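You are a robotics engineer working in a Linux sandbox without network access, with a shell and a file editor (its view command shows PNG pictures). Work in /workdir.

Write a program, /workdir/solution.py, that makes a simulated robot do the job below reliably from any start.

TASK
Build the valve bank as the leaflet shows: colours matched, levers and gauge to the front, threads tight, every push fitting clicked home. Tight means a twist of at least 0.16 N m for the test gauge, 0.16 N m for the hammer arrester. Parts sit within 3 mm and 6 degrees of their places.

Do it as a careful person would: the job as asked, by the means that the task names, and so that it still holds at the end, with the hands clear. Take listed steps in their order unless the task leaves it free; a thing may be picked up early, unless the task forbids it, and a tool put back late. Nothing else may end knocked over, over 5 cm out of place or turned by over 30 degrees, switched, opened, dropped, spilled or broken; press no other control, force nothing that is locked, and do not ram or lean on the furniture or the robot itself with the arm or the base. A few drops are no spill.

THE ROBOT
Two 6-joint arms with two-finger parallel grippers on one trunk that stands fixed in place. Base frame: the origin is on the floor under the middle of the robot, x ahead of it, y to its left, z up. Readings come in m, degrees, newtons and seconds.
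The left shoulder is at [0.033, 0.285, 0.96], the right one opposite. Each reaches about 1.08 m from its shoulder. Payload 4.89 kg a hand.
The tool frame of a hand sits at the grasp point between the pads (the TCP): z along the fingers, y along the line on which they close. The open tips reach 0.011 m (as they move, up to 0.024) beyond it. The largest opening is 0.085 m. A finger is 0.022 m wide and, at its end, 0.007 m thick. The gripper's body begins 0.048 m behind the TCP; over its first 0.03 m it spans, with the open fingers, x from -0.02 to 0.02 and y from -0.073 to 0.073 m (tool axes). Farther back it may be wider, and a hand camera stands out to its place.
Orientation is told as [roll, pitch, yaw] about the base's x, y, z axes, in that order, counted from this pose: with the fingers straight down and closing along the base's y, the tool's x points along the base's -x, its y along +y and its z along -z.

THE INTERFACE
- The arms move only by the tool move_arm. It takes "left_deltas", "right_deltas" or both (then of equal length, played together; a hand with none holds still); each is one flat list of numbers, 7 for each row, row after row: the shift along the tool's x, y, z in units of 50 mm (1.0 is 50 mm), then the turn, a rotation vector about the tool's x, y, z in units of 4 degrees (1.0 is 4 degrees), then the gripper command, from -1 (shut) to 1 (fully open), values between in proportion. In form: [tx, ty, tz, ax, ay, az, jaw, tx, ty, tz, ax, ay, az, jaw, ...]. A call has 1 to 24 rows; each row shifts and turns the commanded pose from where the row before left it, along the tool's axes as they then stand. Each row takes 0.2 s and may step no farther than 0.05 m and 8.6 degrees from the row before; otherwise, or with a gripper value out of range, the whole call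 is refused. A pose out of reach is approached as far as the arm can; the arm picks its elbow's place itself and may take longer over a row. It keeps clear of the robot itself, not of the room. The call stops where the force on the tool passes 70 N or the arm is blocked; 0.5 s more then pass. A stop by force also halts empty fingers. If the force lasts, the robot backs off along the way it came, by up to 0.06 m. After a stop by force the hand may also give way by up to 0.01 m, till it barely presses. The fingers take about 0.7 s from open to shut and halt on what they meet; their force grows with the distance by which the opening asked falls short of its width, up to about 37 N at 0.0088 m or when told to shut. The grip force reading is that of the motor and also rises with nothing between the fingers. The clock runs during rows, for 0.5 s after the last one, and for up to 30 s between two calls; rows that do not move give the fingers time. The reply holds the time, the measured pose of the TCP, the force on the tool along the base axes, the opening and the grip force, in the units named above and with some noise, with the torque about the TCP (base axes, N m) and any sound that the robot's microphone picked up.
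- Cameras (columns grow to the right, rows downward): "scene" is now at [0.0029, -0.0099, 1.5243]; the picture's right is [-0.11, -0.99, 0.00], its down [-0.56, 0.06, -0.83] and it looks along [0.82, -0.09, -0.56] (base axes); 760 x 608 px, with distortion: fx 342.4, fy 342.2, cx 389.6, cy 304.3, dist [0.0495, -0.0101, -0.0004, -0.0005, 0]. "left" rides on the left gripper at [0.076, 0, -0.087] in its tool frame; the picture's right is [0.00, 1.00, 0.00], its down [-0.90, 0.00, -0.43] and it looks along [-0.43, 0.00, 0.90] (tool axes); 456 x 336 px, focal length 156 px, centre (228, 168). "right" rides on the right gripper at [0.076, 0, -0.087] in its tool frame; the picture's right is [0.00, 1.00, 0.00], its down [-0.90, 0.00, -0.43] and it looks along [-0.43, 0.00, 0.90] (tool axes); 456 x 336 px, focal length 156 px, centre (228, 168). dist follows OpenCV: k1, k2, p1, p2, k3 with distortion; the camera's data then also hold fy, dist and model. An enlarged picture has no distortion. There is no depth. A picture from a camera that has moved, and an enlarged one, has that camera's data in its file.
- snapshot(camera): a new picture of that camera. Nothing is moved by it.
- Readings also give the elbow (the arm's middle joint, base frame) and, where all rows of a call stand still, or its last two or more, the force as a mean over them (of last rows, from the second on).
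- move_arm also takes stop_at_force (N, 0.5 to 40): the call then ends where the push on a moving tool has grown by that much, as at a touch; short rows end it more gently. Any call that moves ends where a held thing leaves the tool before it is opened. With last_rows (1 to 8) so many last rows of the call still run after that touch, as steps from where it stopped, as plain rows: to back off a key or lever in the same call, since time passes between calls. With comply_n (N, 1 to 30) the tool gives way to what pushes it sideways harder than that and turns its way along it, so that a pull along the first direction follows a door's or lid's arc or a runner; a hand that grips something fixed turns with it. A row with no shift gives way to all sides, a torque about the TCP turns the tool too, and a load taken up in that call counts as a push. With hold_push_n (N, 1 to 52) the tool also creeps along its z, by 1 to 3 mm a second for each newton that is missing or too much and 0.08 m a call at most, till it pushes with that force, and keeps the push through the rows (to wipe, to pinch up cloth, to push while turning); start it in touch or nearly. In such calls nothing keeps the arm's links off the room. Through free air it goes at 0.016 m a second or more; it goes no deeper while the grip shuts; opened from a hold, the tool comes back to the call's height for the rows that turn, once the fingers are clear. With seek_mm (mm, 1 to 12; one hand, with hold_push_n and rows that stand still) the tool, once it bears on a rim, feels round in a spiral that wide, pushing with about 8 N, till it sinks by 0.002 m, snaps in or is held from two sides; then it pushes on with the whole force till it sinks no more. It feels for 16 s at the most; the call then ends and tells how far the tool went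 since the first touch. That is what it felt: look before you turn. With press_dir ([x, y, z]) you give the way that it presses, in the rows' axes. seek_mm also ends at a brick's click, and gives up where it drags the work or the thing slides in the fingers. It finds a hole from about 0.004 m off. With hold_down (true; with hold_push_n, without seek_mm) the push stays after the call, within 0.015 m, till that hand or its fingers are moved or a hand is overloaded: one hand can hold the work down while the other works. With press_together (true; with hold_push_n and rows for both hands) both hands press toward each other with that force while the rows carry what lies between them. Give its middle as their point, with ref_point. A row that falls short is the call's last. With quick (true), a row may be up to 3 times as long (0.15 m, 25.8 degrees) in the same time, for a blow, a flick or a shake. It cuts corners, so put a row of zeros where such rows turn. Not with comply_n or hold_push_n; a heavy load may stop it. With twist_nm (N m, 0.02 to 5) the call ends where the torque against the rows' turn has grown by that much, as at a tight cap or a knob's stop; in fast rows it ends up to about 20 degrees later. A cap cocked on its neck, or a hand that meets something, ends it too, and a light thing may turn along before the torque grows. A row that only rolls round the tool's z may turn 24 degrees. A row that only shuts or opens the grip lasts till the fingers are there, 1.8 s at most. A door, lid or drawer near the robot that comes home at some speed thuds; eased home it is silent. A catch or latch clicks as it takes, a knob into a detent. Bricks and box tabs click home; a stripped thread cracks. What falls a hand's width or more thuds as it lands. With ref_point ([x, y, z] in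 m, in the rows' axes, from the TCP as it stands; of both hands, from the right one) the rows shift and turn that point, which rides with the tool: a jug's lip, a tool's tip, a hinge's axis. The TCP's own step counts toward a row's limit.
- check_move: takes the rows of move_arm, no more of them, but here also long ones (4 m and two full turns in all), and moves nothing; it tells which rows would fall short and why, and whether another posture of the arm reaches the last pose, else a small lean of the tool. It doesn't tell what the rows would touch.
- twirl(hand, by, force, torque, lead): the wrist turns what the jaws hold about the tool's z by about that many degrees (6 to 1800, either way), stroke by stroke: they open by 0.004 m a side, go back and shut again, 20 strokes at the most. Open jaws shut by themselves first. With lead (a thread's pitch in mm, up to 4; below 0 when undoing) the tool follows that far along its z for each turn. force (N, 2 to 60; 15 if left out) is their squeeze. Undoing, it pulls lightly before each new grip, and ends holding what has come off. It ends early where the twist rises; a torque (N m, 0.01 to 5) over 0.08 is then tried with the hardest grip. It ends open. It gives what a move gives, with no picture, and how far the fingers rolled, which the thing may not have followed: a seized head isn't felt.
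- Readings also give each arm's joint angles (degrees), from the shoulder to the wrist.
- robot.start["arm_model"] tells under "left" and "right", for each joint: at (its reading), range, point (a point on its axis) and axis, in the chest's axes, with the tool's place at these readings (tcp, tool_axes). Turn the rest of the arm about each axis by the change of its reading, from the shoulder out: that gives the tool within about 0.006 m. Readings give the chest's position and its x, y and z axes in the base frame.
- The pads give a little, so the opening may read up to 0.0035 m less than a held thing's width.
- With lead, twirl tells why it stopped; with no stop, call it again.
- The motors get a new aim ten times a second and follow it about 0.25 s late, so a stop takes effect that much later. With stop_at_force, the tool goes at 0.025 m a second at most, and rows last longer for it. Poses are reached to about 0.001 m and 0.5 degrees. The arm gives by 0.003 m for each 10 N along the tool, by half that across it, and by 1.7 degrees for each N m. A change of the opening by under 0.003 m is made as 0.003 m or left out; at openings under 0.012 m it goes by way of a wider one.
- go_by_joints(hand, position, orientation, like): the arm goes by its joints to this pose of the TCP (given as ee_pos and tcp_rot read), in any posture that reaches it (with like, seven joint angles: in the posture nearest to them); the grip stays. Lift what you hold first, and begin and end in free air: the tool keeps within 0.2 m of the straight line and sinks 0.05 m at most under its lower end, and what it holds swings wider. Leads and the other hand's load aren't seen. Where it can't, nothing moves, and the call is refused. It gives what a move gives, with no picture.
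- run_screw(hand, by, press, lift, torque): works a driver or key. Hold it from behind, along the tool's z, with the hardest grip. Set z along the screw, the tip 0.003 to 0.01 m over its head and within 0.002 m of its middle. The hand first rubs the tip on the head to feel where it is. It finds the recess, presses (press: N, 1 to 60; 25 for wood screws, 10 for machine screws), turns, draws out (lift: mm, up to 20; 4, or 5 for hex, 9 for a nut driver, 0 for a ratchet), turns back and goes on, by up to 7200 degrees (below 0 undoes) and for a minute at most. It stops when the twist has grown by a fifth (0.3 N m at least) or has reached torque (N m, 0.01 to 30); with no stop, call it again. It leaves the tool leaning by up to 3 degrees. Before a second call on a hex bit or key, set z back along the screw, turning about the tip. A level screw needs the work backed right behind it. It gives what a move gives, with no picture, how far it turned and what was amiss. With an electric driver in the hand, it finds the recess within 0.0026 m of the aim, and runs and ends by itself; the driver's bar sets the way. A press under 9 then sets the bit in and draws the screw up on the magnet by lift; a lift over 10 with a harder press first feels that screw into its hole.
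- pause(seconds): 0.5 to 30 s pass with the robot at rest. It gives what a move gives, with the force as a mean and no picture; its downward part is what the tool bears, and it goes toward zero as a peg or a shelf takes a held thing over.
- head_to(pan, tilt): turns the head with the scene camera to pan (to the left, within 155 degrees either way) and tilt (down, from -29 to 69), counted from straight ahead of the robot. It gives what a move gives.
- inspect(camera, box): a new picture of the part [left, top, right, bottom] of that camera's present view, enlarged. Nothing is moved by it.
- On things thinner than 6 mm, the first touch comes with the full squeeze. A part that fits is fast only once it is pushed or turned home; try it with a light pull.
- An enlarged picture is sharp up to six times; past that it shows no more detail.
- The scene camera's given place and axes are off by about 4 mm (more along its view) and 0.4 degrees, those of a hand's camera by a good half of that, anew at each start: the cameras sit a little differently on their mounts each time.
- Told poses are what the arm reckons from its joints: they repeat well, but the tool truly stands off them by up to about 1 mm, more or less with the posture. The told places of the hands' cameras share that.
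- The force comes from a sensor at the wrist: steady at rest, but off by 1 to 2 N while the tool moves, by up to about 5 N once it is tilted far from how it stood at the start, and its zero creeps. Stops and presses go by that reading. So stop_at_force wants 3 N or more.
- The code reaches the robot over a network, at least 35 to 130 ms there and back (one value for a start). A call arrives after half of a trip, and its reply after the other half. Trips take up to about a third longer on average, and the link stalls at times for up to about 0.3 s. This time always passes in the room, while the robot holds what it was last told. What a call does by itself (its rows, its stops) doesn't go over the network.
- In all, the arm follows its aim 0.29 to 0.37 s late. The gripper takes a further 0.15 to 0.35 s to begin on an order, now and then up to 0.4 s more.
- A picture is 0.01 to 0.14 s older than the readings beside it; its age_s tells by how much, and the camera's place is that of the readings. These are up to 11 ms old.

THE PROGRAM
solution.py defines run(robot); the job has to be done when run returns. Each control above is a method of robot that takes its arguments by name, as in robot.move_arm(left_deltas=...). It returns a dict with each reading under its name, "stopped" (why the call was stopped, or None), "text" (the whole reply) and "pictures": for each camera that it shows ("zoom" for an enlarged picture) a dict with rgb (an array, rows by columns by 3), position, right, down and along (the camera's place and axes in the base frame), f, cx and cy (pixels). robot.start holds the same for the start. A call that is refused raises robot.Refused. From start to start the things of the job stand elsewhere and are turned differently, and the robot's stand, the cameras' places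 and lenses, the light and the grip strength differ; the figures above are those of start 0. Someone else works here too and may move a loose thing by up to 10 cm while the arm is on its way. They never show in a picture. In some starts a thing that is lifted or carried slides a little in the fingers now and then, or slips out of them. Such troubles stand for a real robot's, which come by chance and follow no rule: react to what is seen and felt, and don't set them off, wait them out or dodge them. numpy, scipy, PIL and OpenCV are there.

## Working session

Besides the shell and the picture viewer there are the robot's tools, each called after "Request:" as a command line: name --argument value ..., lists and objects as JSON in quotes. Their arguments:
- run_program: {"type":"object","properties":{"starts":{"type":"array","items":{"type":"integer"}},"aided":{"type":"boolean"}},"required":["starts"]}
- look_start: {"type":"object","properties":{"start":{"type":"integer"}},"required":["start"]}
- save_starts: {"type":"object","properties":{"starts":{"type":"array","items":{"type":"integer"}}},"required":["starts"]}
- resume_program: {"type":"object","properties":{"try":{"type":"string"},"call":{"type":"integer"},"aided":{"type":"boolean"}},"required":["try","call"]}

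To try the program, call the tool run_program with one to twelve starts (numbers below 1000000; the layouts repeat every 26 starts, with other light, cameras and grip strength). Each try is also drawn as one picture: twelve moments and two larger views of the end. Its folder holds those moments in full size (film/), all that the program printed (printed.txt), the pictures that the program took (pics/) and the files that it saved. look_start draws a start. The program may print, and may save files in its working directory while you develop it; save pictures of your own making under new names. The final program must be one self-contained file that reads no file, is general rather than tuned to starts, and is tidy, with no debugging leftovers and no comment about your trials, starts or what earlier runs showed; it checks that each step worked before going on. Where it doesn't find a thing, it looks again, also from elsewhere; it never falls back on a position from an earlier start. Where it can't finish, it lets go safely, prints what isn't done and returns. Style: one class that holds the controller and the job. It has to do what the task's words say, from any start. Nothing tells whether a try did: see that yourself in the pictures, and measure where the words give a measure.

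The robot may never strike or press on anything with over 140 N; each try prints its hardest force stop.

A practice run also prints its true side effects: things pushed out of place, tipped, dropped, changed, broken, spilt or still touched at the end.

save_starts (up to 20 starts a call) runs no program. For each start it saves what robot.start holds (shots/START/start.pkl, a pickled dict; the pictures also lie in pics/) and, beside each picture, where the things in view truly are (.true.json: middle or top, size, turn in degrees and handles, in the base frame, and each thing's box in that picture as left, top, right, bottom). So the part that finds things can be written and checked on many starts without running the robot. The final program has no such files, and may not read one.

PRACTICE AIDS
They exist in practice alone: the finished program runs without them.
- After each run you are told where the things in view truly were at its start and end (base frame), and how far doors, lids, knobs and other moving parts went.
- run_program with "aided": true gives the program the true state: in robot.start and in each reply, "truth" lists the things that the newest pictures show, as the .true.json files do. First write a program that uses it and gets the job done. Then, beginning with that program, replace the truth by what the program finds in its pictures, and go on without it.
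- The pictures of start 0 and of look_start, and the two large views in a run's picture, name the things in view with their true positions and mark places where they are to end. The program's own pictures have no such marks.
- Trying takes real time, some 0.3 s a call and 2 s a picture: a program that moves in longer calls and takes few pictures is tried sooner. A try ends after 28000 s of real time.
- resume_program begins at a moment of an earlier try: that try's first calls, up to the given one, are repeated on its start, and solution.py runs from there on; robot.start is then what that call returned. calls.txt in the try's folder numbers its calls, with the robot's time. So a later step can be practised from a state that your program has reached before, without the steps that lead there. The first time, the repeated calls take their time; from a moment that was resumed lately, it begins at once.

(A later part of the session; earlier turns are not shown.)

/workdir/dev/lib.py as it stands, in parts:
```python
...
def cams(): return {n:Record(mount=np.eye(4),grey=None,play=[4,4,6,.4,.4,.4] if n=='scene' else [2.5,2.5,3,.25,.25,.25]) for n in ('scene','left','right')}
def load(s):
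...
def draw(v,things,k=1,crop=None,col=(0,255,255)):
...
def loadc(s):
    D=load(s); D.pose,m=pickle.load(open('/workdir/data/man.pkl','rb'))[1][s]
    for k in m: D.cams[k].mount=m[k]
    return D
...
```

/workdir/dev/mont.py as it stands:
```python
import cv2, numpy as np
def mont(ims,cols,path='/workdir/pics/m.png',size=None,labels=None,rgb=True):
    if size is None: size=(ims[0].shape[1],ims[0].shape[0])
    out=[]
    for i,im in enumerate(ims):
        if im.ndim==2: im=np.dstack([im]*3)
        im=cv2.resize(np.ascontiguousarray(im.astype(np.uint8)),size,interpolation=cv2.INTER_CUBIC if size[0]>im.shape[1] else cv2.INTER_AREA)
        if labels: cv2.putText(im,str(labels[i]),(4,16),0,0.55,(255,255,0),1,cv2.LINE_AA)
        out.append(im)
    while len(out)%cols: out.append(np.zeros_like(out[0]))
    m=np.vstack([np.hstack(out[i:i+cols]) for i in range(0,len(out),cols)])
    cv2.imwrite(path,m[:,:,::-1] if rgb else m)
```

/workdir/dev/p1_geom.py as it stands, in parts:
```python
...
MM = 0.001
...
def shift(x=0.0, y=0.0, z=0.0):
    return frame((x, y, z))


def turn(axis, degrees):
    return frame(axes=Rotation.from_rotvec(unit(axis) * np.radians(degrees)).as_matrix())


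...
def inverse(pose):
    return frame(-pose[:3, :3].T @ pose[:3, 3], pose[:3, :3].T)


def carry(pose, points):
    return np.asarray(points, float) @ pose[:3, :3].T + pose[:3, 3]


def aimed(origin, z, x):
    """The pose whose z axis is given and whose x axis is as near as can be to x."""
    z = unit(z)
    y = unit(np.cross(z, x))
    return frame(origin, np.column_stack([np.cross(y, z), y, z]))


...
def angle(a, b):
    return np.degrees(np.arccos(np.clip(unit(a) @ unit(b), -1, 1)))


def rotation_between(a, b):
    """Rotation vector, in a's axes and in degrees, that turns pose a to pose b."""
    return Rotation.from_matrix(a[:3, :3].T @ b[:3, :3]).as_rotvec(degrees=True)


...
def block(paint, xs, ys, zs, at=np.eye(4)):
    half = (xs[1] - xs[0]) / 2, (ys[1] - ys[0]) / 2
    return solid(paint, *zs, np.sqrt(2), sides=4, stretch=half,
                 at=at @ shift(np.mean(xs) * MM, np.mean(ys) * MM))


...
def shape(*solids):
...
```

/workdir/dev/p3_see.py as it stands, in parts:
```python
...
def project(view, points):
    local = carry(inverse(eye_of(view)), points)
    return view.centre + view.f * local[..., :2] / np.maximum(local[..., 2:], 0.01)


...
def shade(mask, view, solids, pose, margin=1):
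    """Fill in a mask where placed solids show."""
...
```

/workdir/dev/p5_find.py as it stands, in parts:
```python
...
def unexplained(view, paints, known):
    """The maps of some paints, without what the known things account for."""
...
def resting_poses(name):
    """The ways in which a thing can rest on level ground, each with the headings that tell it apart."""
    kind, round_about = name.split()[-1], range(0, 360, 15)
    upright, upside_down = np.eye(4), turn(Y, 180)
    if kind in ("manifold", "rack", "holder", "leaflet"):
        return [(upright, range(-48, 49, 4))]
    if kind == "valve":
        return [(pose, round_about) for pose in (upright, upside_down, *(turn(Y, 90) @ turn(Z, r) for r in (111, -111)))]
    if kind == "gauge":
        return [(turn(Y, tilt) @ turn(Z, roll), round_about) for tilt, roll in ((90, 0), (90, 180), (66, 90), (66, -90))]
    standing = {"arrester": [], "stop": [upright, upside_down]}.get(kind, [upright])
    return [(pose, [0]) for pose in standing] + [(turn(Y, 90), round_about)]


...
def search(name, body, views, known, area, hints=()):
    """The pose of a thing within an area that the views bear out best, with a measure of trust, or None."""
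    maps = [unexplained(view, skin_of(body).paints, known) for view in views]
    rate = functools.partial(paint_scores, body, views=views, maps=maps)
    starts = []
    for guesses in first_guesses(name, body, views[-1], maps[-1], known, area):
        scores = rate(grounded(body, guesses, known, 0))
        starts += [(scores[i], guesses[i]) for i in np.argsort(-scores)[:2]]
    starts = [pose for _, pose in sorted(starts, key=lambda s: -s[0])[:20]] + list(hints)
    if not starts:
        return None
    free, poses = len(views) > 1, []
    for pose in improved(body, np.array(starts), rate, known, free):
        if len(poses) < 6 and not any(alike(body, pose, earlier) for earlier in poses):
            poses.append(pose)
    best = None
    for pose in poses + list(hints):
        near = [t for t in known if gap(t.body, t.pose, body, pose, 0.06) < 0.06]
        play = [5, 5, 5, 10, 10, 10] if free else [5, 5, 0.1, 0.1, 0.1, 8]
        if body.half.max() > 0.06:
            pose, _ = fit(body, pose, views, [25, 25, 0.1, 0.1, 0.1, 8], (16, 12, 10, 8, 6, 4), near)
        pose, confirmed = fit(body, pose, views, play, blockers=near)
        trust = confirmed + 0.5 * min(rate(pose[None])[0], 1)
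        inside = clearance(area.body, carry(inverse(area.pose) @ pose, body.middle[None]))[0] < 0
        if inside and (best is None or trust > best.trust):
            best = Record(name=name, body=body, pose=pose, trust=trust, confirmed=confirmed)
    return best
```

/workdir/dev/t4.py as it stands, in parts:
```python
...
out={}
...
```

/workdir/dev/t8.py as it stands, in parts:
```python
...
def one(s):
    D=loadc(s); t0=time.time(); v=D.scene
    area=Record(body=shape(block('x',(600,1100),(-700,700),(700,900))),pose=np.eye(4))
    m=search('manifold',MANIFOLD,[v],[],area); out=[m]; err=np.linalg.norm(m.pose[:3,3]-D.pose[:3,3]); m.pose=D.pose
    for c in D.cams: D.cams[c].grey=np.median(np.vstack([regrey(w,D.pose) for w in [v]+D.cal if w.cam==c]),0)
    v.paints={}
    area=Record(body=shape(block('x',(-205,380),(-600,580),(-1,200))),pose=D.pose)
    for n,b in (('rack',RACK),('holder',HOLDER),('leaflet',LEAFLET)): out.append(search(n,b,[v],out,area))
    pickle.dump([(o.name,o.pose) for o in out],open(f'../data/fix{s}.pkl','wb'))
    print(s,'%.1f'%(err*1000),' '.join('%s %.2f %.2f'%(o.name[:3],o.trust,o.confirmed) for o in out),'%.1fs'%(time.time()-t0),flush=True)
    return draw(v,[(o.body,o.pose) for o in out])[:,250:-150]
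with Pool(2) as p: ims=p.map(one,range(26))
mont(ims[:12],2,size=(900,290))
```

View /workdir/pics/m.png

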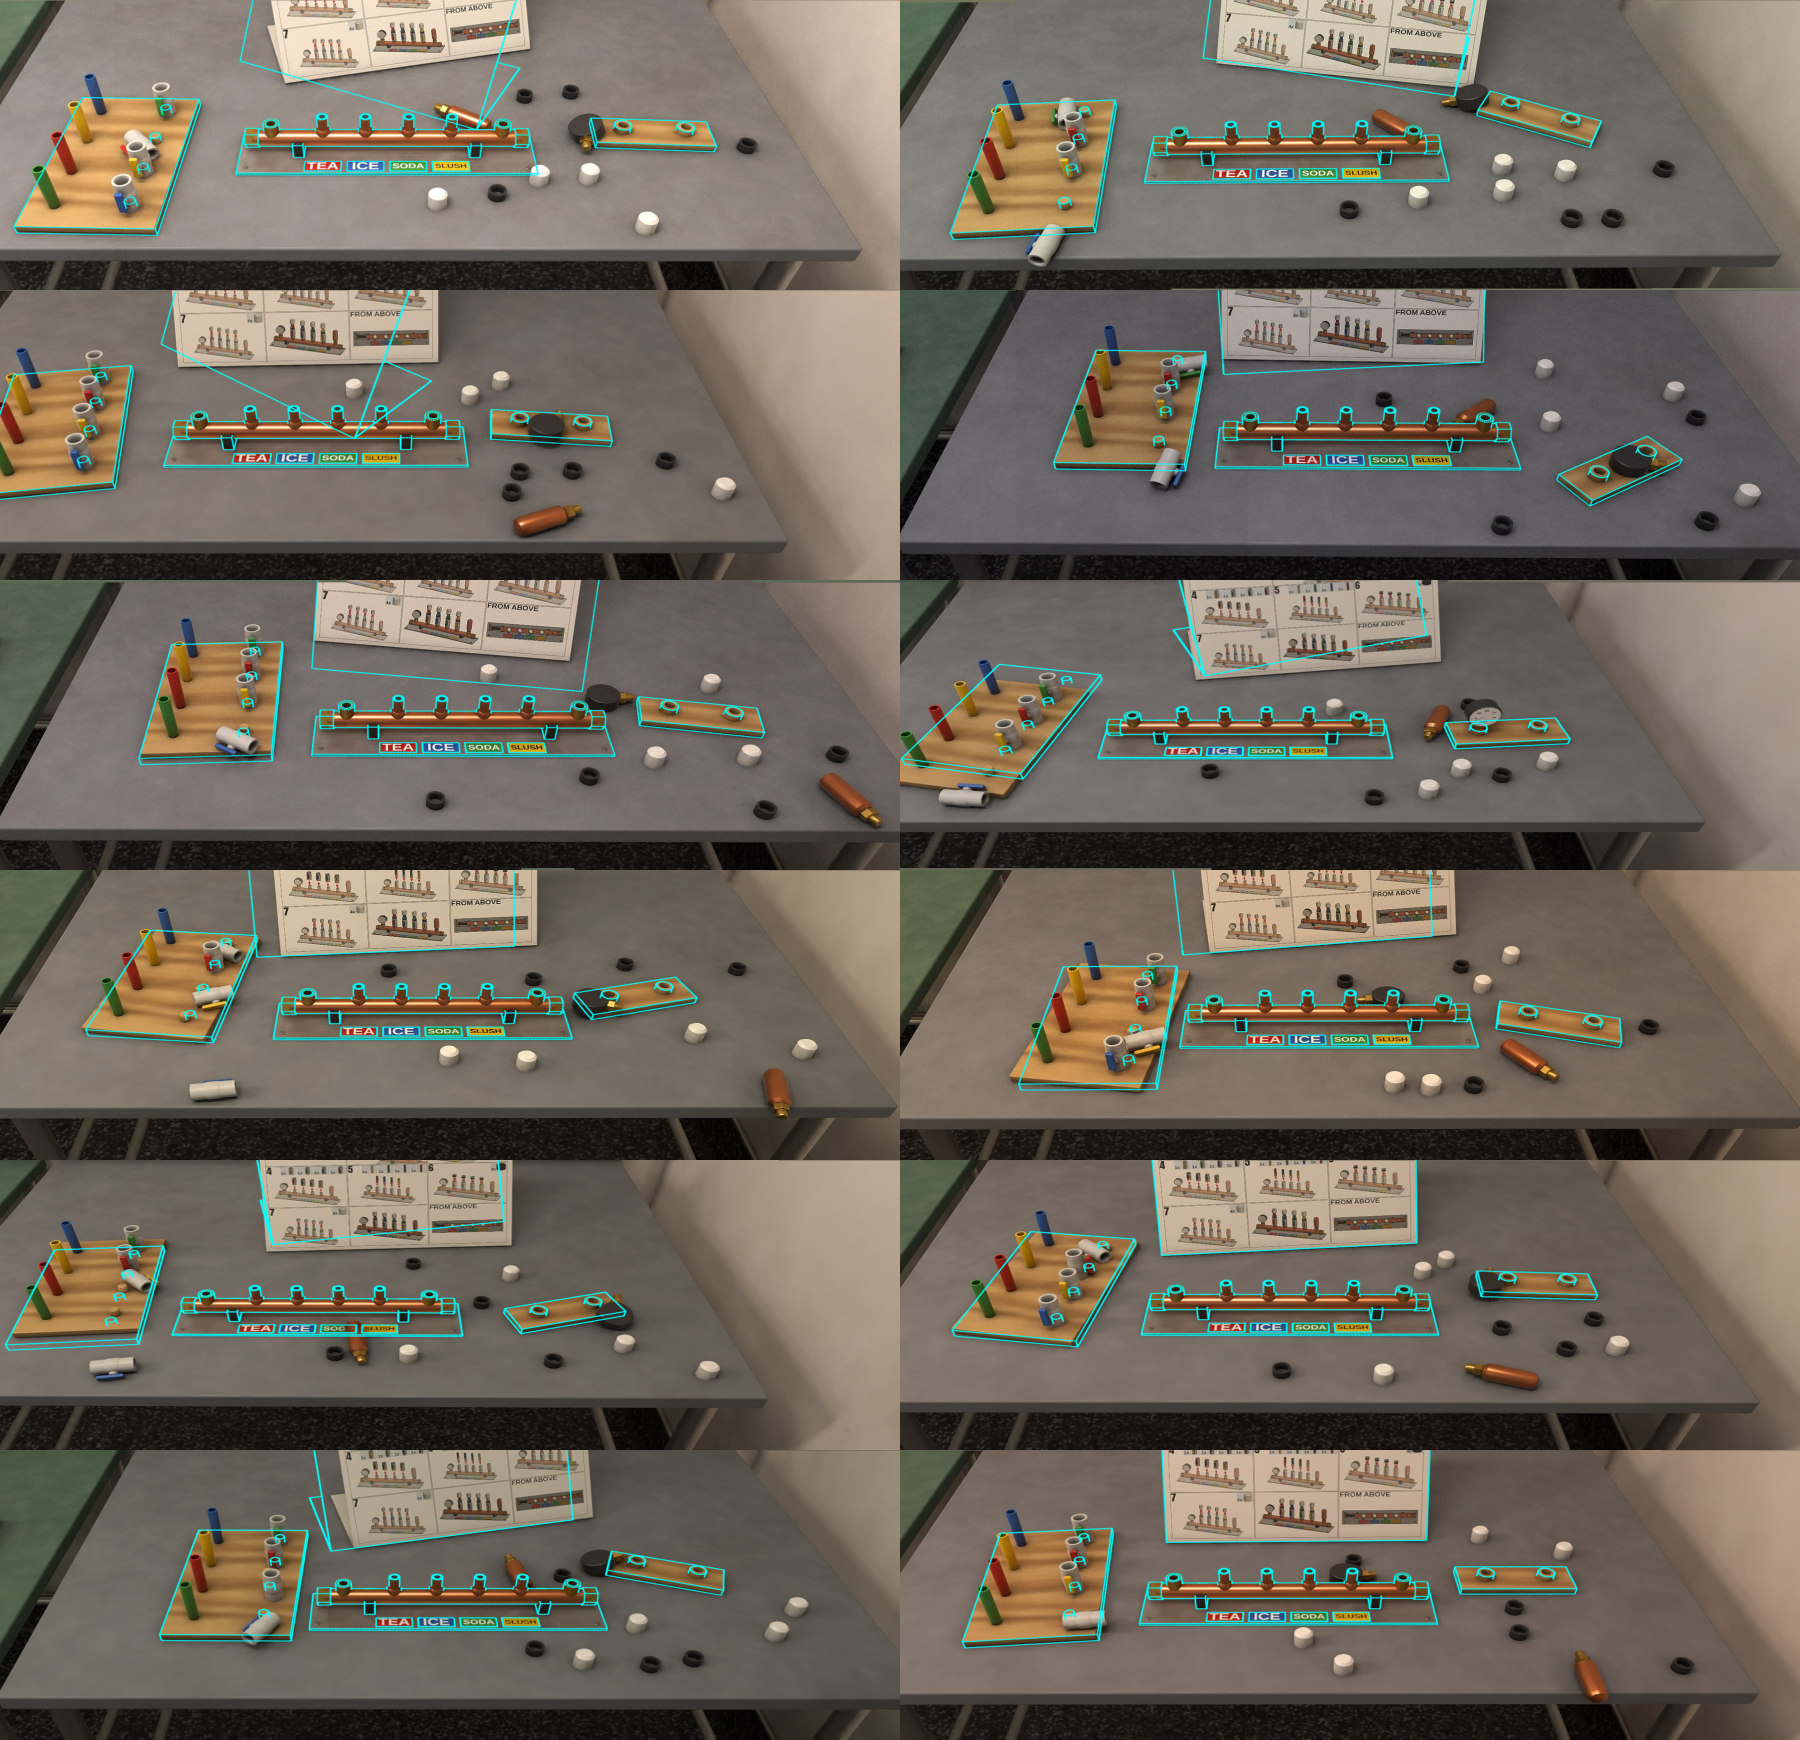

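```bash
cd /workdir/dev; python - <<'E'
s=open('p5_find.py').read()
s=s.replace("""        if body.half.max() > 0.06:
            pose, _ = fit(body, pose, views, [25, 25, 0.1, 0.1, 0.1, 8], (16, 12, 10, 8, 6, 4), near)
""","")
s=s.replace("""    if kind in ("manifold", "rack", "holder", "leaflet"):
        return [(upright, range(-48, 49, 4))]""","""    if kind == "manifold":
        return [(upright, range(-32, 33, 4))]""")
s+='''

def find_fixture(name, body, view, known, area):
    """A board as the rectangle that covers most wood, or the leaflet as the long bright edge at its foot."""
    cell, reach = 2 * MM, np.array([350, 260])
    allowed = np.zeros_like(view.blind)
    shade(allowed, view, area.body.solids, area.pose)
    if name == "leaflet":
        worth, height, size = np.clip((view.tone - view.camera.grey).min(2), 0, 0.6), TABLE, (212, 5)
    else:
        worth = np.float32(unexplained(view, ["wood"], known)[0] > 0)
        height, size = TABLE + body.solids[0].corners[:, 2].max(), (body.half[1::-1] * 2 / cell).astype(int)
    corners = np.float32([[0, 0], [1, 0], [0, 1], [1, 1]] * reach * 2)
    most, pose = 0, None
    for yaw in range(-50, 51, 2):
        def spots(cells):
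            return carry(shift(*area.pose[:2, 3], height) @ turn(Z, yaw), (cells - reach) @ [Y, X] * cell)
        warp = cv2.getPerspectiveTransform(np.float32(project(view, spots(corners))), corners)
        level, within = (cv2.warpPerspective(m, warp, tuple(2 * reach)) for m in (worth, allowed))
        score = cv2.blur(level, tuple(size))
        if name == "leaflet":
            score = np.roll(score, -3, 0) - np.roll(score, 3, 0)
        _, strength, _, peak = cv2.minMaxLoc(score * within)
        if strength > most:
            most, pose = strength, shift(*spots(np.array(peak))[:2], TABLE) @ turn(Z, yaw)
    if most < 0.2:
        return None
    pose, confirmed = fit(body, pose, [view], [6, 6, 0.1, 0.1, 0.1, 2], (6, 5, 4, 3, 2, 1.5))
    return Record(name=name, body=body, pose=pose, trust=most, confirmed=confirmed)
'''
open('p5_find.py','w').write(s)
s=open('t8.py').read()
s=s.replace("search(n,b,[v],out,area)","find_fixture(n,b,v,out,area)").replace("mont(ims[:12],2,size=(900,290))","mont(ims,3,size=(660,215))")
open('t8.py','w').write(s)
E
python t8.py | sort -n
```

```text
0 0.0 man 1.23 0.73 rac 0.78 0.43 hol 0.93 0.31 lea 0.27 0.93 2.4s
1 0.0 man 1.26 0.76 rac 0.77 0.37 hol 0.98 0.82 lea 0.30 0.95 2.1s
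2 0.3 man 1.18 0.68 rac 0.74 0.36 hol 0.74 0.70 lea 0.34 0.99 1.9s
3 0.0 man 1.26 0.76 rac 0.72 0.55 hol 0.68 0.70 lea 0.33 0.97 2.0s
4 0.0 man 1.29 0.79 rac 0.73 0.41 hol 0.97 0.82 lea 0.33 0.92 2.4s
5 0.6 man 1.17 0.67 rac 0.79 0.65 hol 0.96 0.33 lea 0.25 0.88 2.0s
6 0.0 man 1.28 0.78 rac 0.78 0.39 hol 0.76 0.32 lea 0.29 0.98 1.9s
7 0.1 man 1.24 0.74 rac 0.75 0.39 hol 0.97 0.83 lea 0.32 0.80 2.0s
8 0.0 man 1.25 0.75 rac 0.78 0.34 hol 0.89 0.54 lea 0.32 0.98 1.9s
9 0.1 man 1.24 0.74 rac 0.73 0.33 hol 0.82 0.67 lea 0.32 0.91 1.9s
10 0.3 man 1.19 0.69 rac 0.73 0.37 hol 0.94 0.36 lea 0.30 0.91 2.0s
11 0.0 man 1.23 0.73 rac 0.74 0.38 hol 0.99 0.83 lea 0.32 0.95 1.9s
12 0.1 man 1.13 0.63 rac 0.75 0.38 hol 0.97 0.81 lea 0.33 0.94 2.0s
13 0.5 man 1.03 0.53 rac 0.82 0.29 hol 0.98 0.81 lea 0.30 0.97 1.9s
14 0.2 man 1.26 0.76 rac 0.78 0.38 hol 0.98 0.81 lea 0.32 0.97 1.9s
15 0.1 man 1.30 0.80 rac 0.74 0.41 hol 0.74 0.35 lea 0.31 0.93 1.9s
16 0.0 man 1.27 0.77 rac 0.74 0.38 hol 0.98 0.81 lea 0.30 0.91 1.9s
17 0.1 man 1.26 0.76 rac 0.76 0.44 hol 0.96 0.31 lea 0.25 0.91 2.1s
18 0.0 man 1.27 0.77 rac 0.76 0.28 hol 0.76 0.22 lea 0.30 0.94 2.0s
19 0.1 man 1.20 0.70 rac 0.80 0.26 hol 0.99 0.76 lea 0.32 0.94 2.0s
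20 0.0 man 1.29 0.79 rac 0.78 0.38 hol 0.98 0.39 lea 0.30 0.92 1.8s
21 0.4 man 1.04 0.54 rac 0.80 0.47 hol 0.99 0.83 lea 0.34 0.79 2.0s
22 0.1 man 1.32 0.82 rac 0.75 0.47 hol 0.97 0.74 lea 0.34 0.89 2.0s
23 0.1 man 1.21 0.71 rac 0.78 0.27 hol 0.69 0.35 lea 0.27 0.96 2.2s
24 0.0 man 1.29 0.79 rac 0.78 0.43 hol 0.97 0.33 lea 0.30 0.92 1.6s
25 0.0 man 1.24 0.74 rac 0.76 0.54 hol 0.94 0.37 lea 0.26 0.92 1.6s
```

View /workdir/pics/m.png

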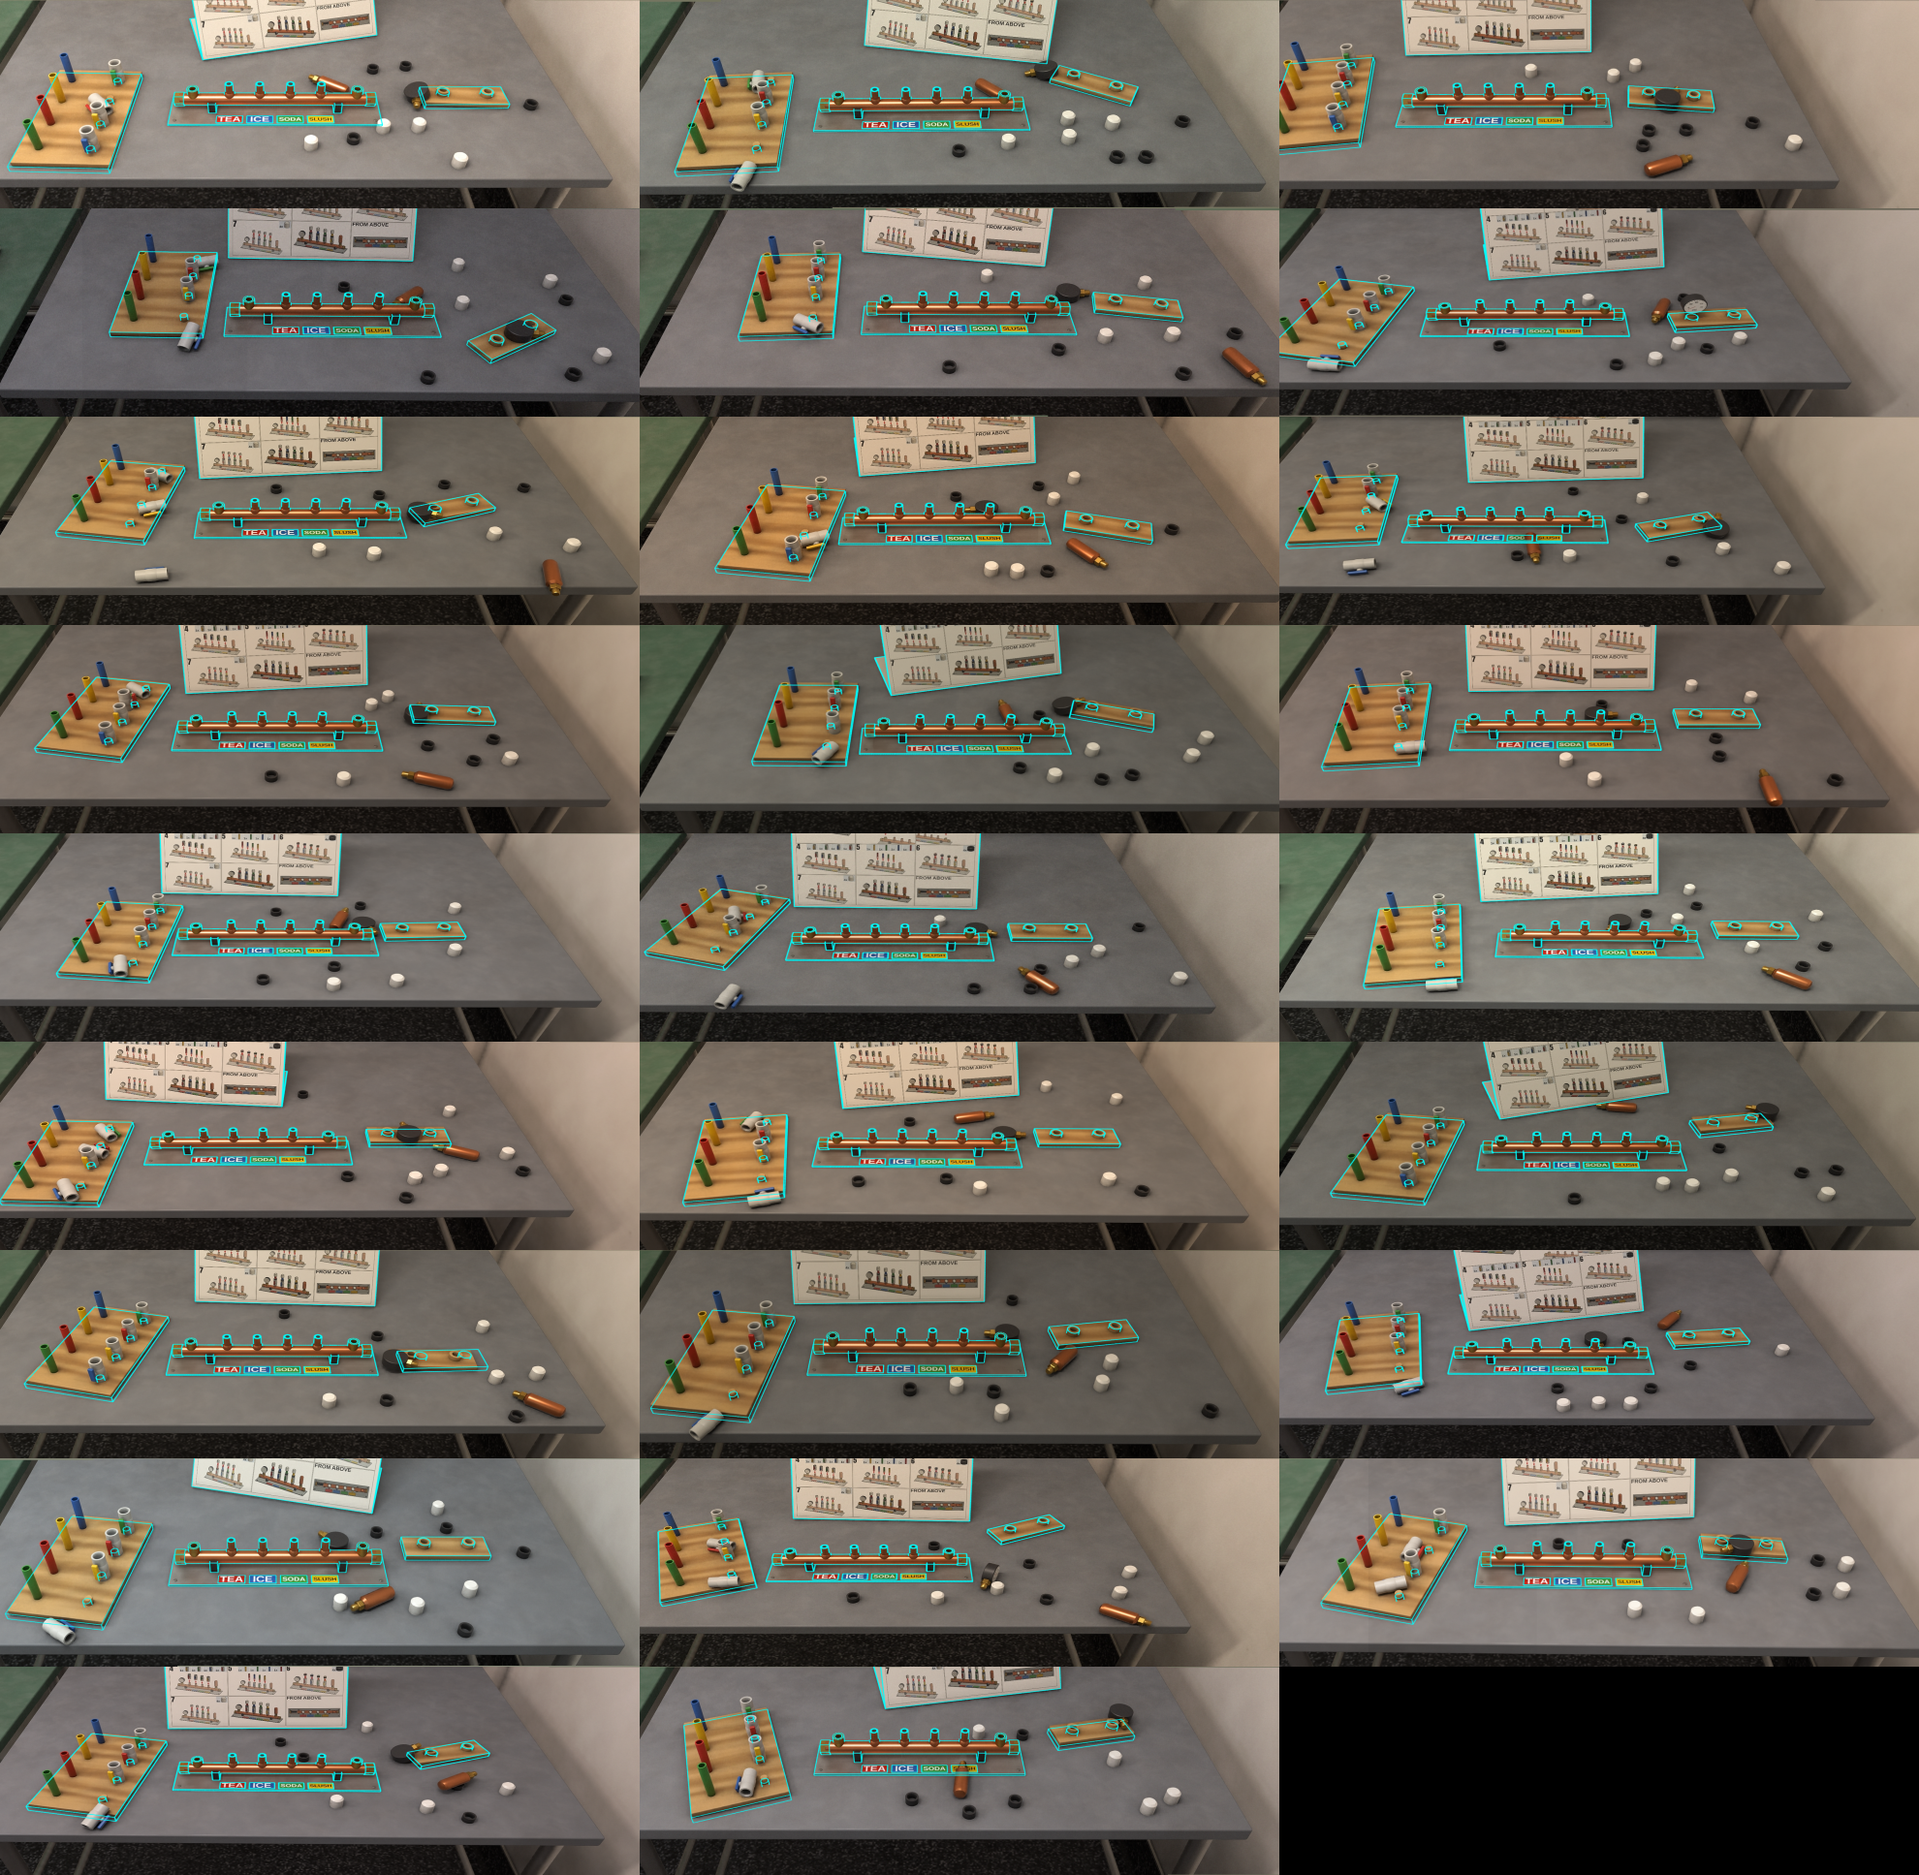

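```bash
cd /workdir/dev; python - <<'E'
s=open('p5_find.py').read()
s=s.replace("height, size = TABLE + body.solids[0].corners[:, 2].max(),","height, size = TABLE + body.solids[0].middle[2],")
s=s.replace("""    pose, confirmed = fit(body, pose, [view], [6, 6, 0.1, 0.1, 0.1, 2], (6, 5, 4, 3, 2, 1.5))
""","""    fits = [fit(body, shift(x * MM, y * MM) @ pose, [view], [6, 6, 0.1, 0.1, 0.1, 2], (5, 4, 3, 2, 1.5))
            for x, y in itertools.product((-5, 0, 5), repeat=2)]
    pose, confirmed = max(fits, key=lambda f: f[1])
""")
open('p5_find.py','w').write(s)
s=open('t8.py').read()
s=s.replace("    print(s,","""    T={t['name']:np.array(t['centre']) for t in D.truth}; a,b=T['green line tube'],T['blue line tube']; R=aimed((*((a+b)/2)[:2],0.74),Z,b-a)@shift(y=-0.05); E=inverse(R)@out[1].pose
    print(s,(E[:2,3]*1000).round(1),rotation_between(np.eye(4),E)[2].round(1),""")
open('t8.py','w').write(s)
E
python t8.py | sort -n
```

```text
0 [ 0.8 -0. ] 0.0 0.0 man 1.23 0.73 rac 0.78 0.53 hol 0.94 0.63 lea 0.27 0.93 2.5s
1 [-1.1 -0.4] 0.1 0.0 man 1.26 0.76 rac 0.77 0.54 hol 0.98 0.82 lea 0.30 0.95 2.1s
2 [-0.8 -0.1] 0.3 0.3 man 1.18 0.68 rac 0.74 0.50 hol 0.73 0.69 lea 0.34 0.99 2.1s
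3 [1.5 0.5] 0.1 0.0 man 1.26 0.76 rac 0.72 0.53 hol 0.68 0.70 lea 0.33 0.97 2.1s
4 [-0.2 -0.6] -0.1 0.0 man 1.29 0.79 rac 0.73 0.51 hol 0.97 0.82 lea 0.33 0.92 2.5s
5 [-1.3 -1.3] 0.0 0.6 man 1.17 0.67 rac 0.79 0.65 hol 0.96 0.78 lea 0.25 0.88 2.0s
6 [-0.6 -1.2] 0.0 0.0 man 1.28 0.78 rac 0.78 0.58 hol 0.77 0.45 lea 0.29 0.98 2.0s
7 [-1.8 -0.1] 0.3 0.1 man 1.24 0.74 rac 0.75 0.48 hol 0.97 0.83 lea 0.32 0.80 2.1s
8 [-2.6 -1.4] 0.4 0.0 man 1.25 0.75 rac 0.79 0.51 hol 0.90 0.62 lea 0.32 0.98 2.0s
9 [-0.7 -0.7] 0.2 0.1 man 1.24 0.74 rac 0.72 0.57 hol 0.82 0.57 lea 0.32 0.91 2.0s
10 [-0.4 -0.7] 0.1 0.3 man 1.19 0.69 rac 0.73 0.45 hol 0.95 0.71 lea 0.30 0.91 2.0s
11 [-0.2 -0.1] -0.2 0.0 man 1.23 0.73 rac 0.75 0.47 hol 0.99 0.83 lea 0.32 0.95 2.0s
12 [ 0.7 -0.2] 0.1 0.1 man 1.13 0.63 rac 0.75 0.51 hol 0.97 0.81 lea 0.33 0.95 2.1s
13 [-0.6 -1.4] 0.3 0.5 man 1.03 0.53 rac 0.82 0.67 hol 0.98 0.81 lea 0.30 0.97 2.1s
14 [-1.   0.3] 0.1 0.2 man 1.26 0.76 rac 0.79 0.58 hol 0.98 0.80 lea 0.32 0.97 2.0s
15 [ 0.1 -0.8] 0.3 0.1 man 1.30 0.80 rac 0.74 0.60 hol 0.74 0.67 lea 0.31 0.93 2.0s
16 [-0.7 -1.1] 0.1 0.0 man 1.27 0.77 rac 0.74 0.52 hol 0.98 0.81 lea 0.30 0.91 2.0s
17 [-1.  -1.1] 0.1 0.1 man 1.26 0.76 rac 0.76 0.54 hol 0.96 0.74 lea 0.25 0.91 2.0s
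18 [-0.2 -1.2] -0.1 0.0 man 1.27 0.77 rac 0.76 0.65 hol 0.77 0.38 lea 0.30 0.95 2.0s
19 [1.5 0.9] -0.1 0.1 man 1.20 0.70 rac 0.80 0.62 hol 0.99 0.76 lea 0.32 0.94 1.9s
20 [ 1.1 -0.5] -0.0 0.0 man 1.29 0.79 rac 0.78 0.56 hol 0.98 0.81 lea 0.30 0.92 2.0s
21 [-0.6 -0.3] -0.1 0.4 man 1.04 0.54 rac 0.80 0.66 hol 0.99 0.83 lea 0.34 0.95 2.1s
22 [-0.1 -0.8] -0.1 0.1 man 1.32 0.82 rac 0.75 0.64 hol 0.97 0.73 lea 0.34 0.89 2.0s
23 [ 1.  -0.6] -0.2 0.1 man 1.21 0.71 rac 0.78 0.71 hol 0.69 0.67 lea 0.27 0.96 2.0s
24 [ 0.1 -1. ] -0.0 0.0 man 1.29 0.79 rac 0.79 0.58 hol 0.97 0.62 lea 0.30 0.92 1.4s
25 [0.3 0.2] -0.1 0.0 man 1.24 0.74 rac 0.76 0.74 hol 0.95 0.75 lea 0.26 0.92 1.4s
```

```bash
cd /workdir/dev; cat >> lib.py <<'E'
def regrey(v,pose):
    g=np.stack(np.meshgrid([-0.16,-0.13,-0.1,-0.08,0.09,0.11],np.arange(-0.45,0.2,0.01),[0]),-1).reshape(-1,3)
    uv=project(v,carry(pose,g)).round().astype(int); uv=uv[((uv>0)&(uv<v.size)).all(1)]; return v.tone[uv[:,1],uv[:,0]]
FIX={'manifold':MANIFOLD,'rack':RACK,'holder':HOLDER,'leaflet':LEAFLET}
def loadf(s):
    D=loadc(s)
    for c in D.cams: D.cams[c].grey=np.median(np.vstack([regrey(w,D.pose) for w in [D.scene]+D.cal if w.cam==c]),0)
    D.fix=[Record(name=n,body=FIX[n],pose=p) for n,p in pickle.load(open(f'/workdir/data/fix{s}.pkl','rb'))]
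    D.area=Record(body=shape(block('x',(-225,380),(-600,600),(-1,90))),pose=D.pose)
    return D
def terr(D,t):
    k=t.name.split(); c=carry(t.pose,t.body.middle)
    cs=[q for q in D.truth if 'crude' not in q and q['name'].split()[-1]==k[-1] and (len(k)==1 or q['name'].startswith(k[0]))]
    if not cs: return None,None
    q=min(cs,key=lambda q:np.linalg.norm(q['centre']-c)); return (c-q['centre'])*1000,q
E
cat > t12.py <<'E'
from lib import *
from multiprocessing import Pool
ORDER=[f'{c} tube' for c in COLOURS]+[f'{c} valve' for c in COLOURS]+['gauge','arrester']+['stop']*4+['cover']*4
def one(s):
    D=loadf(s); t0=time.time(); v=D.scene; out=list(D.fix); txt=[]
    for n in ORDER:
        t=search(n,BODIES[n],[v],out,D.area)
        if t is None: txt.append(n+' NONE'); continue
        out.append(t); e,q=terr(D,t); tilt=angle(t.pose[:3,2],Z)
        if e is None or np.linalg.norm(e)>3 or t.trust<0.9 or abs(tilt-q.get('tilt',0))>20: txt.append('%s %.2f/%.2f e%s t%d/%s'%(n,t.trust,t.confirmed,'-' if e is None else '%.0f'%np.linalg.norm(e),tilt,'-' if q is None else q.get('tilt')))
    pickle.dump([(o.name,o.pose) for o in out[4:]],open(f'../data/parts{s}.pkl','wb'))
    print(s,'%.1fs'%(time.time()-t0),' | '.join(txt),flush=True)
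    return draw(v,[(o.body,o.pose) for o in out[4:]])[50:-50,250:-150]
S=[int(a) for a in sys.argv[1:]] or range(26)
with Pool(2) as p: ims=p.map(one,S)
pickle.dump(ims,open('/tmp/ims.pkl','wb'))
E
python t12.py | sort -n
```

```text
0 4.2s red valve 0.55/0.36 e4 t90/90 | yellow valve 0.82/0.65 e1 t0/0 | gauge 0.77/0.37 e- t89/- | arrester 0.79/0.63 e- t90/- | stop NONE | cover NONE | cover NONE | cover NONE | cover NONE
1 3.0s red valve 0.76/0.40 e11 t179/0 | gauge 0.72/0.37 e- t65/- | arrester 1.06/0.81 e- t90/- | stop NONE | cover 1.13/0.63 e7 t89/0 | cover NONE
2 2.9s green valve 0.80/0.42 e11 t179/0 | yellow valve 0.77/0.47 e10 t179/0 | gauge 0.91/0.60 e- t90/- | arrester 1.17/0.73 e- t90/- | cover NONE
3 2.8s blue tube 1.22/0.82 e3 t0/0 | red valve 0.72/0.46 e11 t179/0 | blue valve 0.98/0.55 e9 t89/109 | gauge 0.96/0.65 e- t90/- | arrester 1.03/0.78 e- t90/- | stop NONE | stop NONE | cover 0.99/0.49 e8 t89/0 | cover NONE | cover NONE | cover NONE
4 4.2s red valve 0.96/0.86 e11 t179/0 | green valve 0.79/0.48 e10 t179/0 | gauge 1.14/0.75 e- t90/- | arrester 1.25/0.76 e- t89/- | stop NONE | stop NONE | cover 1.04/0.54 e8 t90/0
5 2.8s red tube 1.15/0.75 e81 t90/0 | blue tube 1.18/0.78 e90 t89/0 | blue valve 0.64/0.33 e8 t89/90 | gauge NONE | arrester 0.90/0.61 e- t90/- | stop 0.72/0.38 e138 t89/0 | cover NONE | cover NONE | cover NONE | cover NONE
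6 2.6s green valve NONE | gauge 1.03/0.65 e- t90/- | arrester 1.04/0.60 e- t90/- | stop NONE | cover NONE | cover NONE | cover NONE | cover NONE
7 2.8s blue valve 0.89/0.56 e1 t0/0 | gauge NONE | arrester 1.11/0.68 e- t90/- | stop NONE | stop NONE | cover NONE | cover NONE | cover NONE | cover NONE
8 2.9s gauge 0.56/0.22 e- t90/- | arrester 0.87/0.57 e- t89/- | stop 1.14/0.85 e4 t0/0 | stop 1.20/0.85 e4 t0/0 | cover NONE | cover NONE | cover NONE
9 3.0s red tube 1.11/0.74 e85 t89/0 | green valve NONE | gauge 0.96/0.65 e- t90/- | arrester 1.18/0.74 e- t90/- | stop 1.01/0.59 e534 t90/0 | cover NONE | cover NONE | cover NONE | cover NONE
10 2.9s red tube 0.98/0.61 e55 t90/0 | blue tube 1.19/0.78 e90 t89/0 | green valve 0.74/0.44 e11 t179/0 | yellow valve 0.28/0.11 e367 t179/0 | gauge 0.59/0.21 e- t90/- | arrester 0.79/0.66 e- t89/- | stop NONE | stop NONE | cover NONE | cover NONE | cover NONE
11 2.7s blue valve NONE | green valve 0.80/0.46 e11 t179/0 | gauge NONE | arrester 1.08/0.74 e- t90/- | stop 0.96/0.64 e5 t179/0 | cover 0.58/0.08 e85 t0/0 | cover 0.91/0.41 e9 t90/0 | cover NONE | cover NONE
12 3.2s red tube 0.99/0.62 e55 t89/0 | blue tube 1.24/0.83 e89 t89/0 | gauge NONE | arrester 1.02/0.74 e- t90/- | cover 0.67/0.17 e80 t89/0 | cover NONE | cover NONE | cover NONE
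13 3.0s red tube 1.18/0.79 e88 t89/0 | blue tube 1.20/0.79 e98 t89/0 | yellow tube 1.20/0.85 e91 t89/0 | green valve 0.89/0.41 e8 t179/0 | gauge NONE | arrester 1.04/0.65 e- t90/- | stop 1.16/0.83 e3 t0/0 | stop NONE | cover NONE | cover NONE | cover NONE | cover NONE
14 2.7s blue tube 1.22/0.80 e86 t90/0 | red valve 1.00/0.88 e11 t179/0 | green valve 0.84/0.52 e10 t179/0 | gauge NONE | arrester 1.18/0.75 e- t90/- | stop NONE | stop NONE | cover 0.72/0.22 e76 t90/0 | cover NONE | cover NONE | cover NONE
15 3.0s red valve 0.77/0.47 e4 t90/90 | gauge NONE | arrester 1.23/0.78 e- t90/- | cover 1.04/0.54 e8 t90/0 | cover 0.62/0.12 e209 t90/0 | cover NONE | cover NONE
16 3.5s red tube 0.93/0.59 e52 t89/0 | blue tube 1.16/0.76 e87 t89/0 | red valve 0.76/0.49 e9 t179/0 | blue valve 0.63/0.32 e7 t89/90 | green valve 0.38/0.09 e45 t90/90 | gauge NONE | arrester 1.19/0.77 e- t90/- | stop NONE | cover 0.59/0.09 e104 t0/0 | cover NONE | cover NONE | cover NONE
17 4.0s red tube 0.95/0.61 e52 t90/0 | blue tube 1.21/0.79 e86 t90/0 | gauge 1.01/0.72 e- t89/- | arrester 1.15/0.72 e- t90/- | stop NONE | stop NONE | cover NONE | cover NONE | cover NONE
18 4.1s blue valve 0.74/0.40 e2 t0/0 | gauge 0.69/0.30 e- t90/- | arrester 1.17/0.71 e- t89/- | stop NONE | cover NONE | cover NONE | cover NONE | cover NONE
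19 3.3s blue tube 1.24/0.83 e3 t0/0 | green tube 1.20/0.80 e3 t0/0 | yellow tube 1.15/0.72 e3 t0/0 | gauge NONE | arrester 0.99/0.61 e- t90/- | stop NONE | stop NONE | cover NONE | cover NONE | cover NONE
20 3.9s red tube 1.00/0.62 e58 t89/0 | red valve 0.97/0.85 e12 t179/0 | green valve 0.76/0.48 e12 t179/0 | gauge NONE | arrester 1.04/0.72 e- t89/- | stop NONE | stop NONE | cover NONE | cover NONE | cover NONE | cover NONE
21 4.1s gauge NONE | arrester 1.11/0.67 e- t90/- | stop NONE | stop NONE | cover 0.58/0.08 e89 t90/0 | cover NONE | cover NONE
22 3.6s red valve 0.62/0.35 e6 t90/90 | blue valve NONE | gauge 0.57/0.22 e- t89/- | arrester 0.98/0.70 e- t90/- | stop 0.73/0.34 e419 t89/0 | cover NONE | cover NONE | cover NONE
23 3.6s red valve 0.73/0.42 e2 t89/90 | blue valve NONE | gauge 0.97/0.59 e- t90/- | arrester 1.08/0.75 e- t90/- | stop 0.52/0.19 e461 t89/0 | cover NONE | cover NONE | cover NONE | cover NONE
24 4.1s blue valve 0.94/0.44 e11 t90/109 | gauge 0.63/0.31 e- t90/- | arrester 0.95/0.56 e- t90/- | stop NONE | cover NONE | cover NONE | cover NONE | cover NONE
25 4.4s red valve 1.02/0.87 e11 t179/0 | green valve 0.84/0.53 e12 t179/0 | gauge 1.06/0.69 e- t89/- | arrester 1.01/0.77 e- t90/- | stop NONE | stop NONE | cover NONE | cover NONE
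```

```bash
cd /workdir/dev; cat > t13.py <<'E'
from lib import *
ims=[]
for s in (0,7,20):
    D=loadf(s); v=D.scene; allowed=np.zeros_like(v.blind); shade(allowed,v,D.area.body.solids,D.area.pose)
    m=unexplained(v,['black','white','grey'],D.fix)
    ims+=[v.rgb]+[np.dstack([np.clip(x,0,1)*255,np.clip(x,0,1)*255,allowed*80]) for x in m[:2]]
mont(ims,3,size=(660,200))
E
python t13.py
```

```text
(no output)
```

View /workdir/pics/m.png

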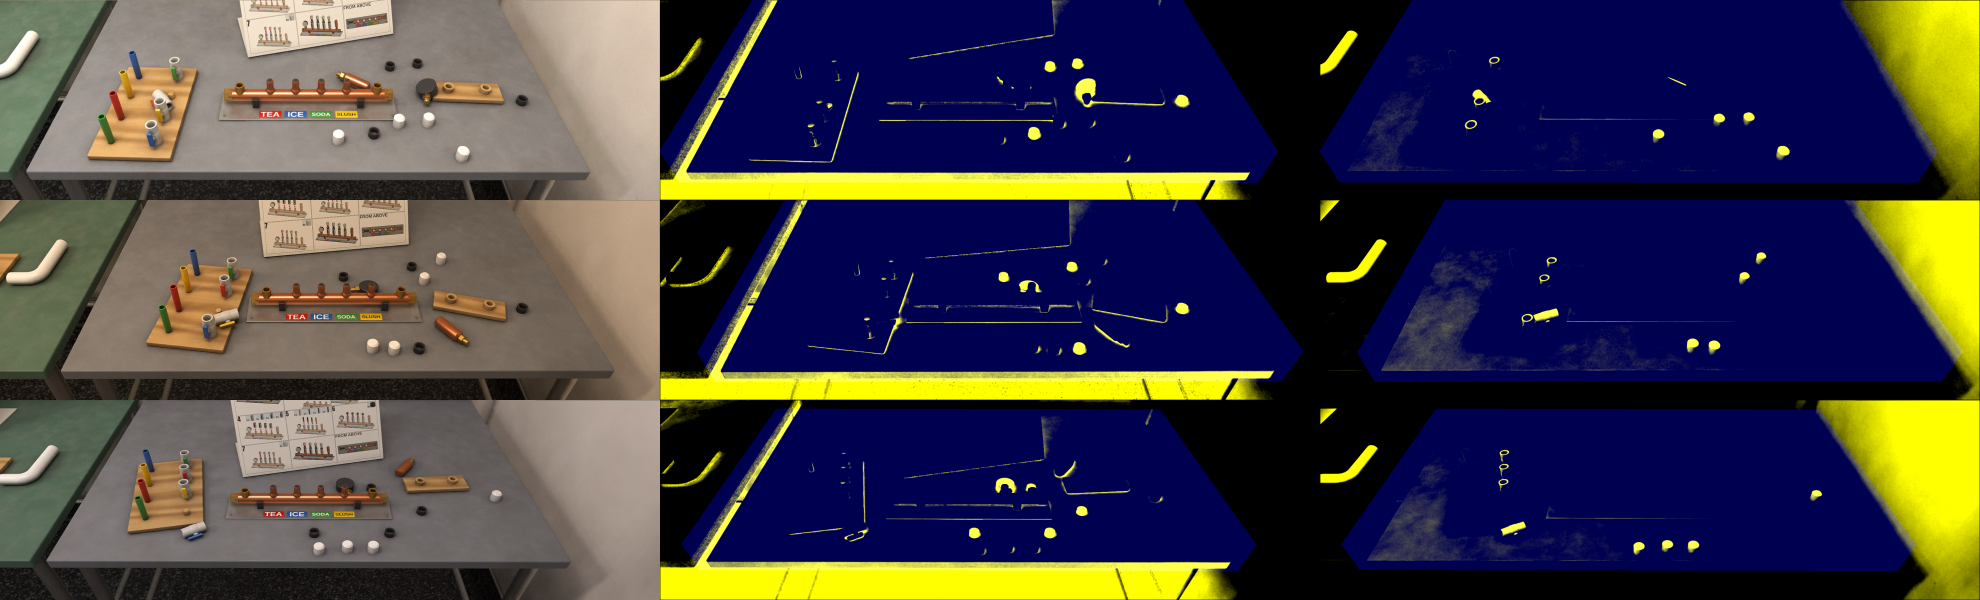

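```bash
cd /workdir/dev; cat > t14.py <<'E'
from lib import *
for s in range(0,26,1):
    D=loadf(s); v=D.scene
    def edge(p0,d):
        ts=np.arange(-0.04,0.04,0.0005); P=carry(D.pose,np.array(p0)+ts[:,None]*np.array(d)); uv=project(v,P).astype(np.float32)
        t=cv2.remap(v.tone.mean(2),uv[None],None,cv2.INTER_LINEAR)[0]; g=np.abs(t[4:]-t[:-4]); i=np.argmax(g>0.5*g.max()); i+=g[i:i+8].argmax()
        return (np.array(p0)+ts[i+2]*np.array(d))@np.abs(d)
    print(s,D.pose[:2,3].round(3),np.round([edge((-0.2,y,0),(-1,0,0)) for y in (0.1,-0.1,-0.3)]+[edge((x,0.6,0),(0,1,0)) for x in (-0.15,0.3)]+[edge((x,-0.6,0),(0,-1,0)) for x in (-0.15,0.3)],3))
E
python t14.py | awk 'NR%3==1||NR==26'
```

```text
0 [ 0.82 -0.01] [-0.222 -0.202 -0.222  0.598  0.6   -0.598 -0.598]
3 [ 0.82 -0.11] [-0.222 -0.221 -0.222  0.599  0.599 -0.598 -0.598]
6 [ 0.82 -0.06] [-0.203 -0.222 -0.203  0.598  0.598 -0.598 -0.602]
9 [ 0.82 -0.01] [-0.221 -0.221 -0.173  0.599  0.598 -0.596 -0.594]
12 [ 0.821 -0.01 ] [-0.202 -0.221 -0.222  0.598  0.598 -0.599 -0.6  ]
15 [0.82  0.039] [-0.222 -0.222 -0.161  0.598  0.598 -0.596 -0.596]
18 [ 0.82  -0.011] [-0.222 -0.221 -0.222  0.599  0.598 -0.598 -0.598]
21 [ 0.82 -0.01] [-0.222 -0.222 -0.222  0.598  0.599 -0.598 -0.599]
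24 [ 0.82  -0.011] [-0.202 -0.222 -0.222  0.599  0.598 -0.598 -0.598]
25 [ 0.87 -0.01] [-0.223 -0.171 -0.223  0.599  0.6   -0.596 -0.597]
```

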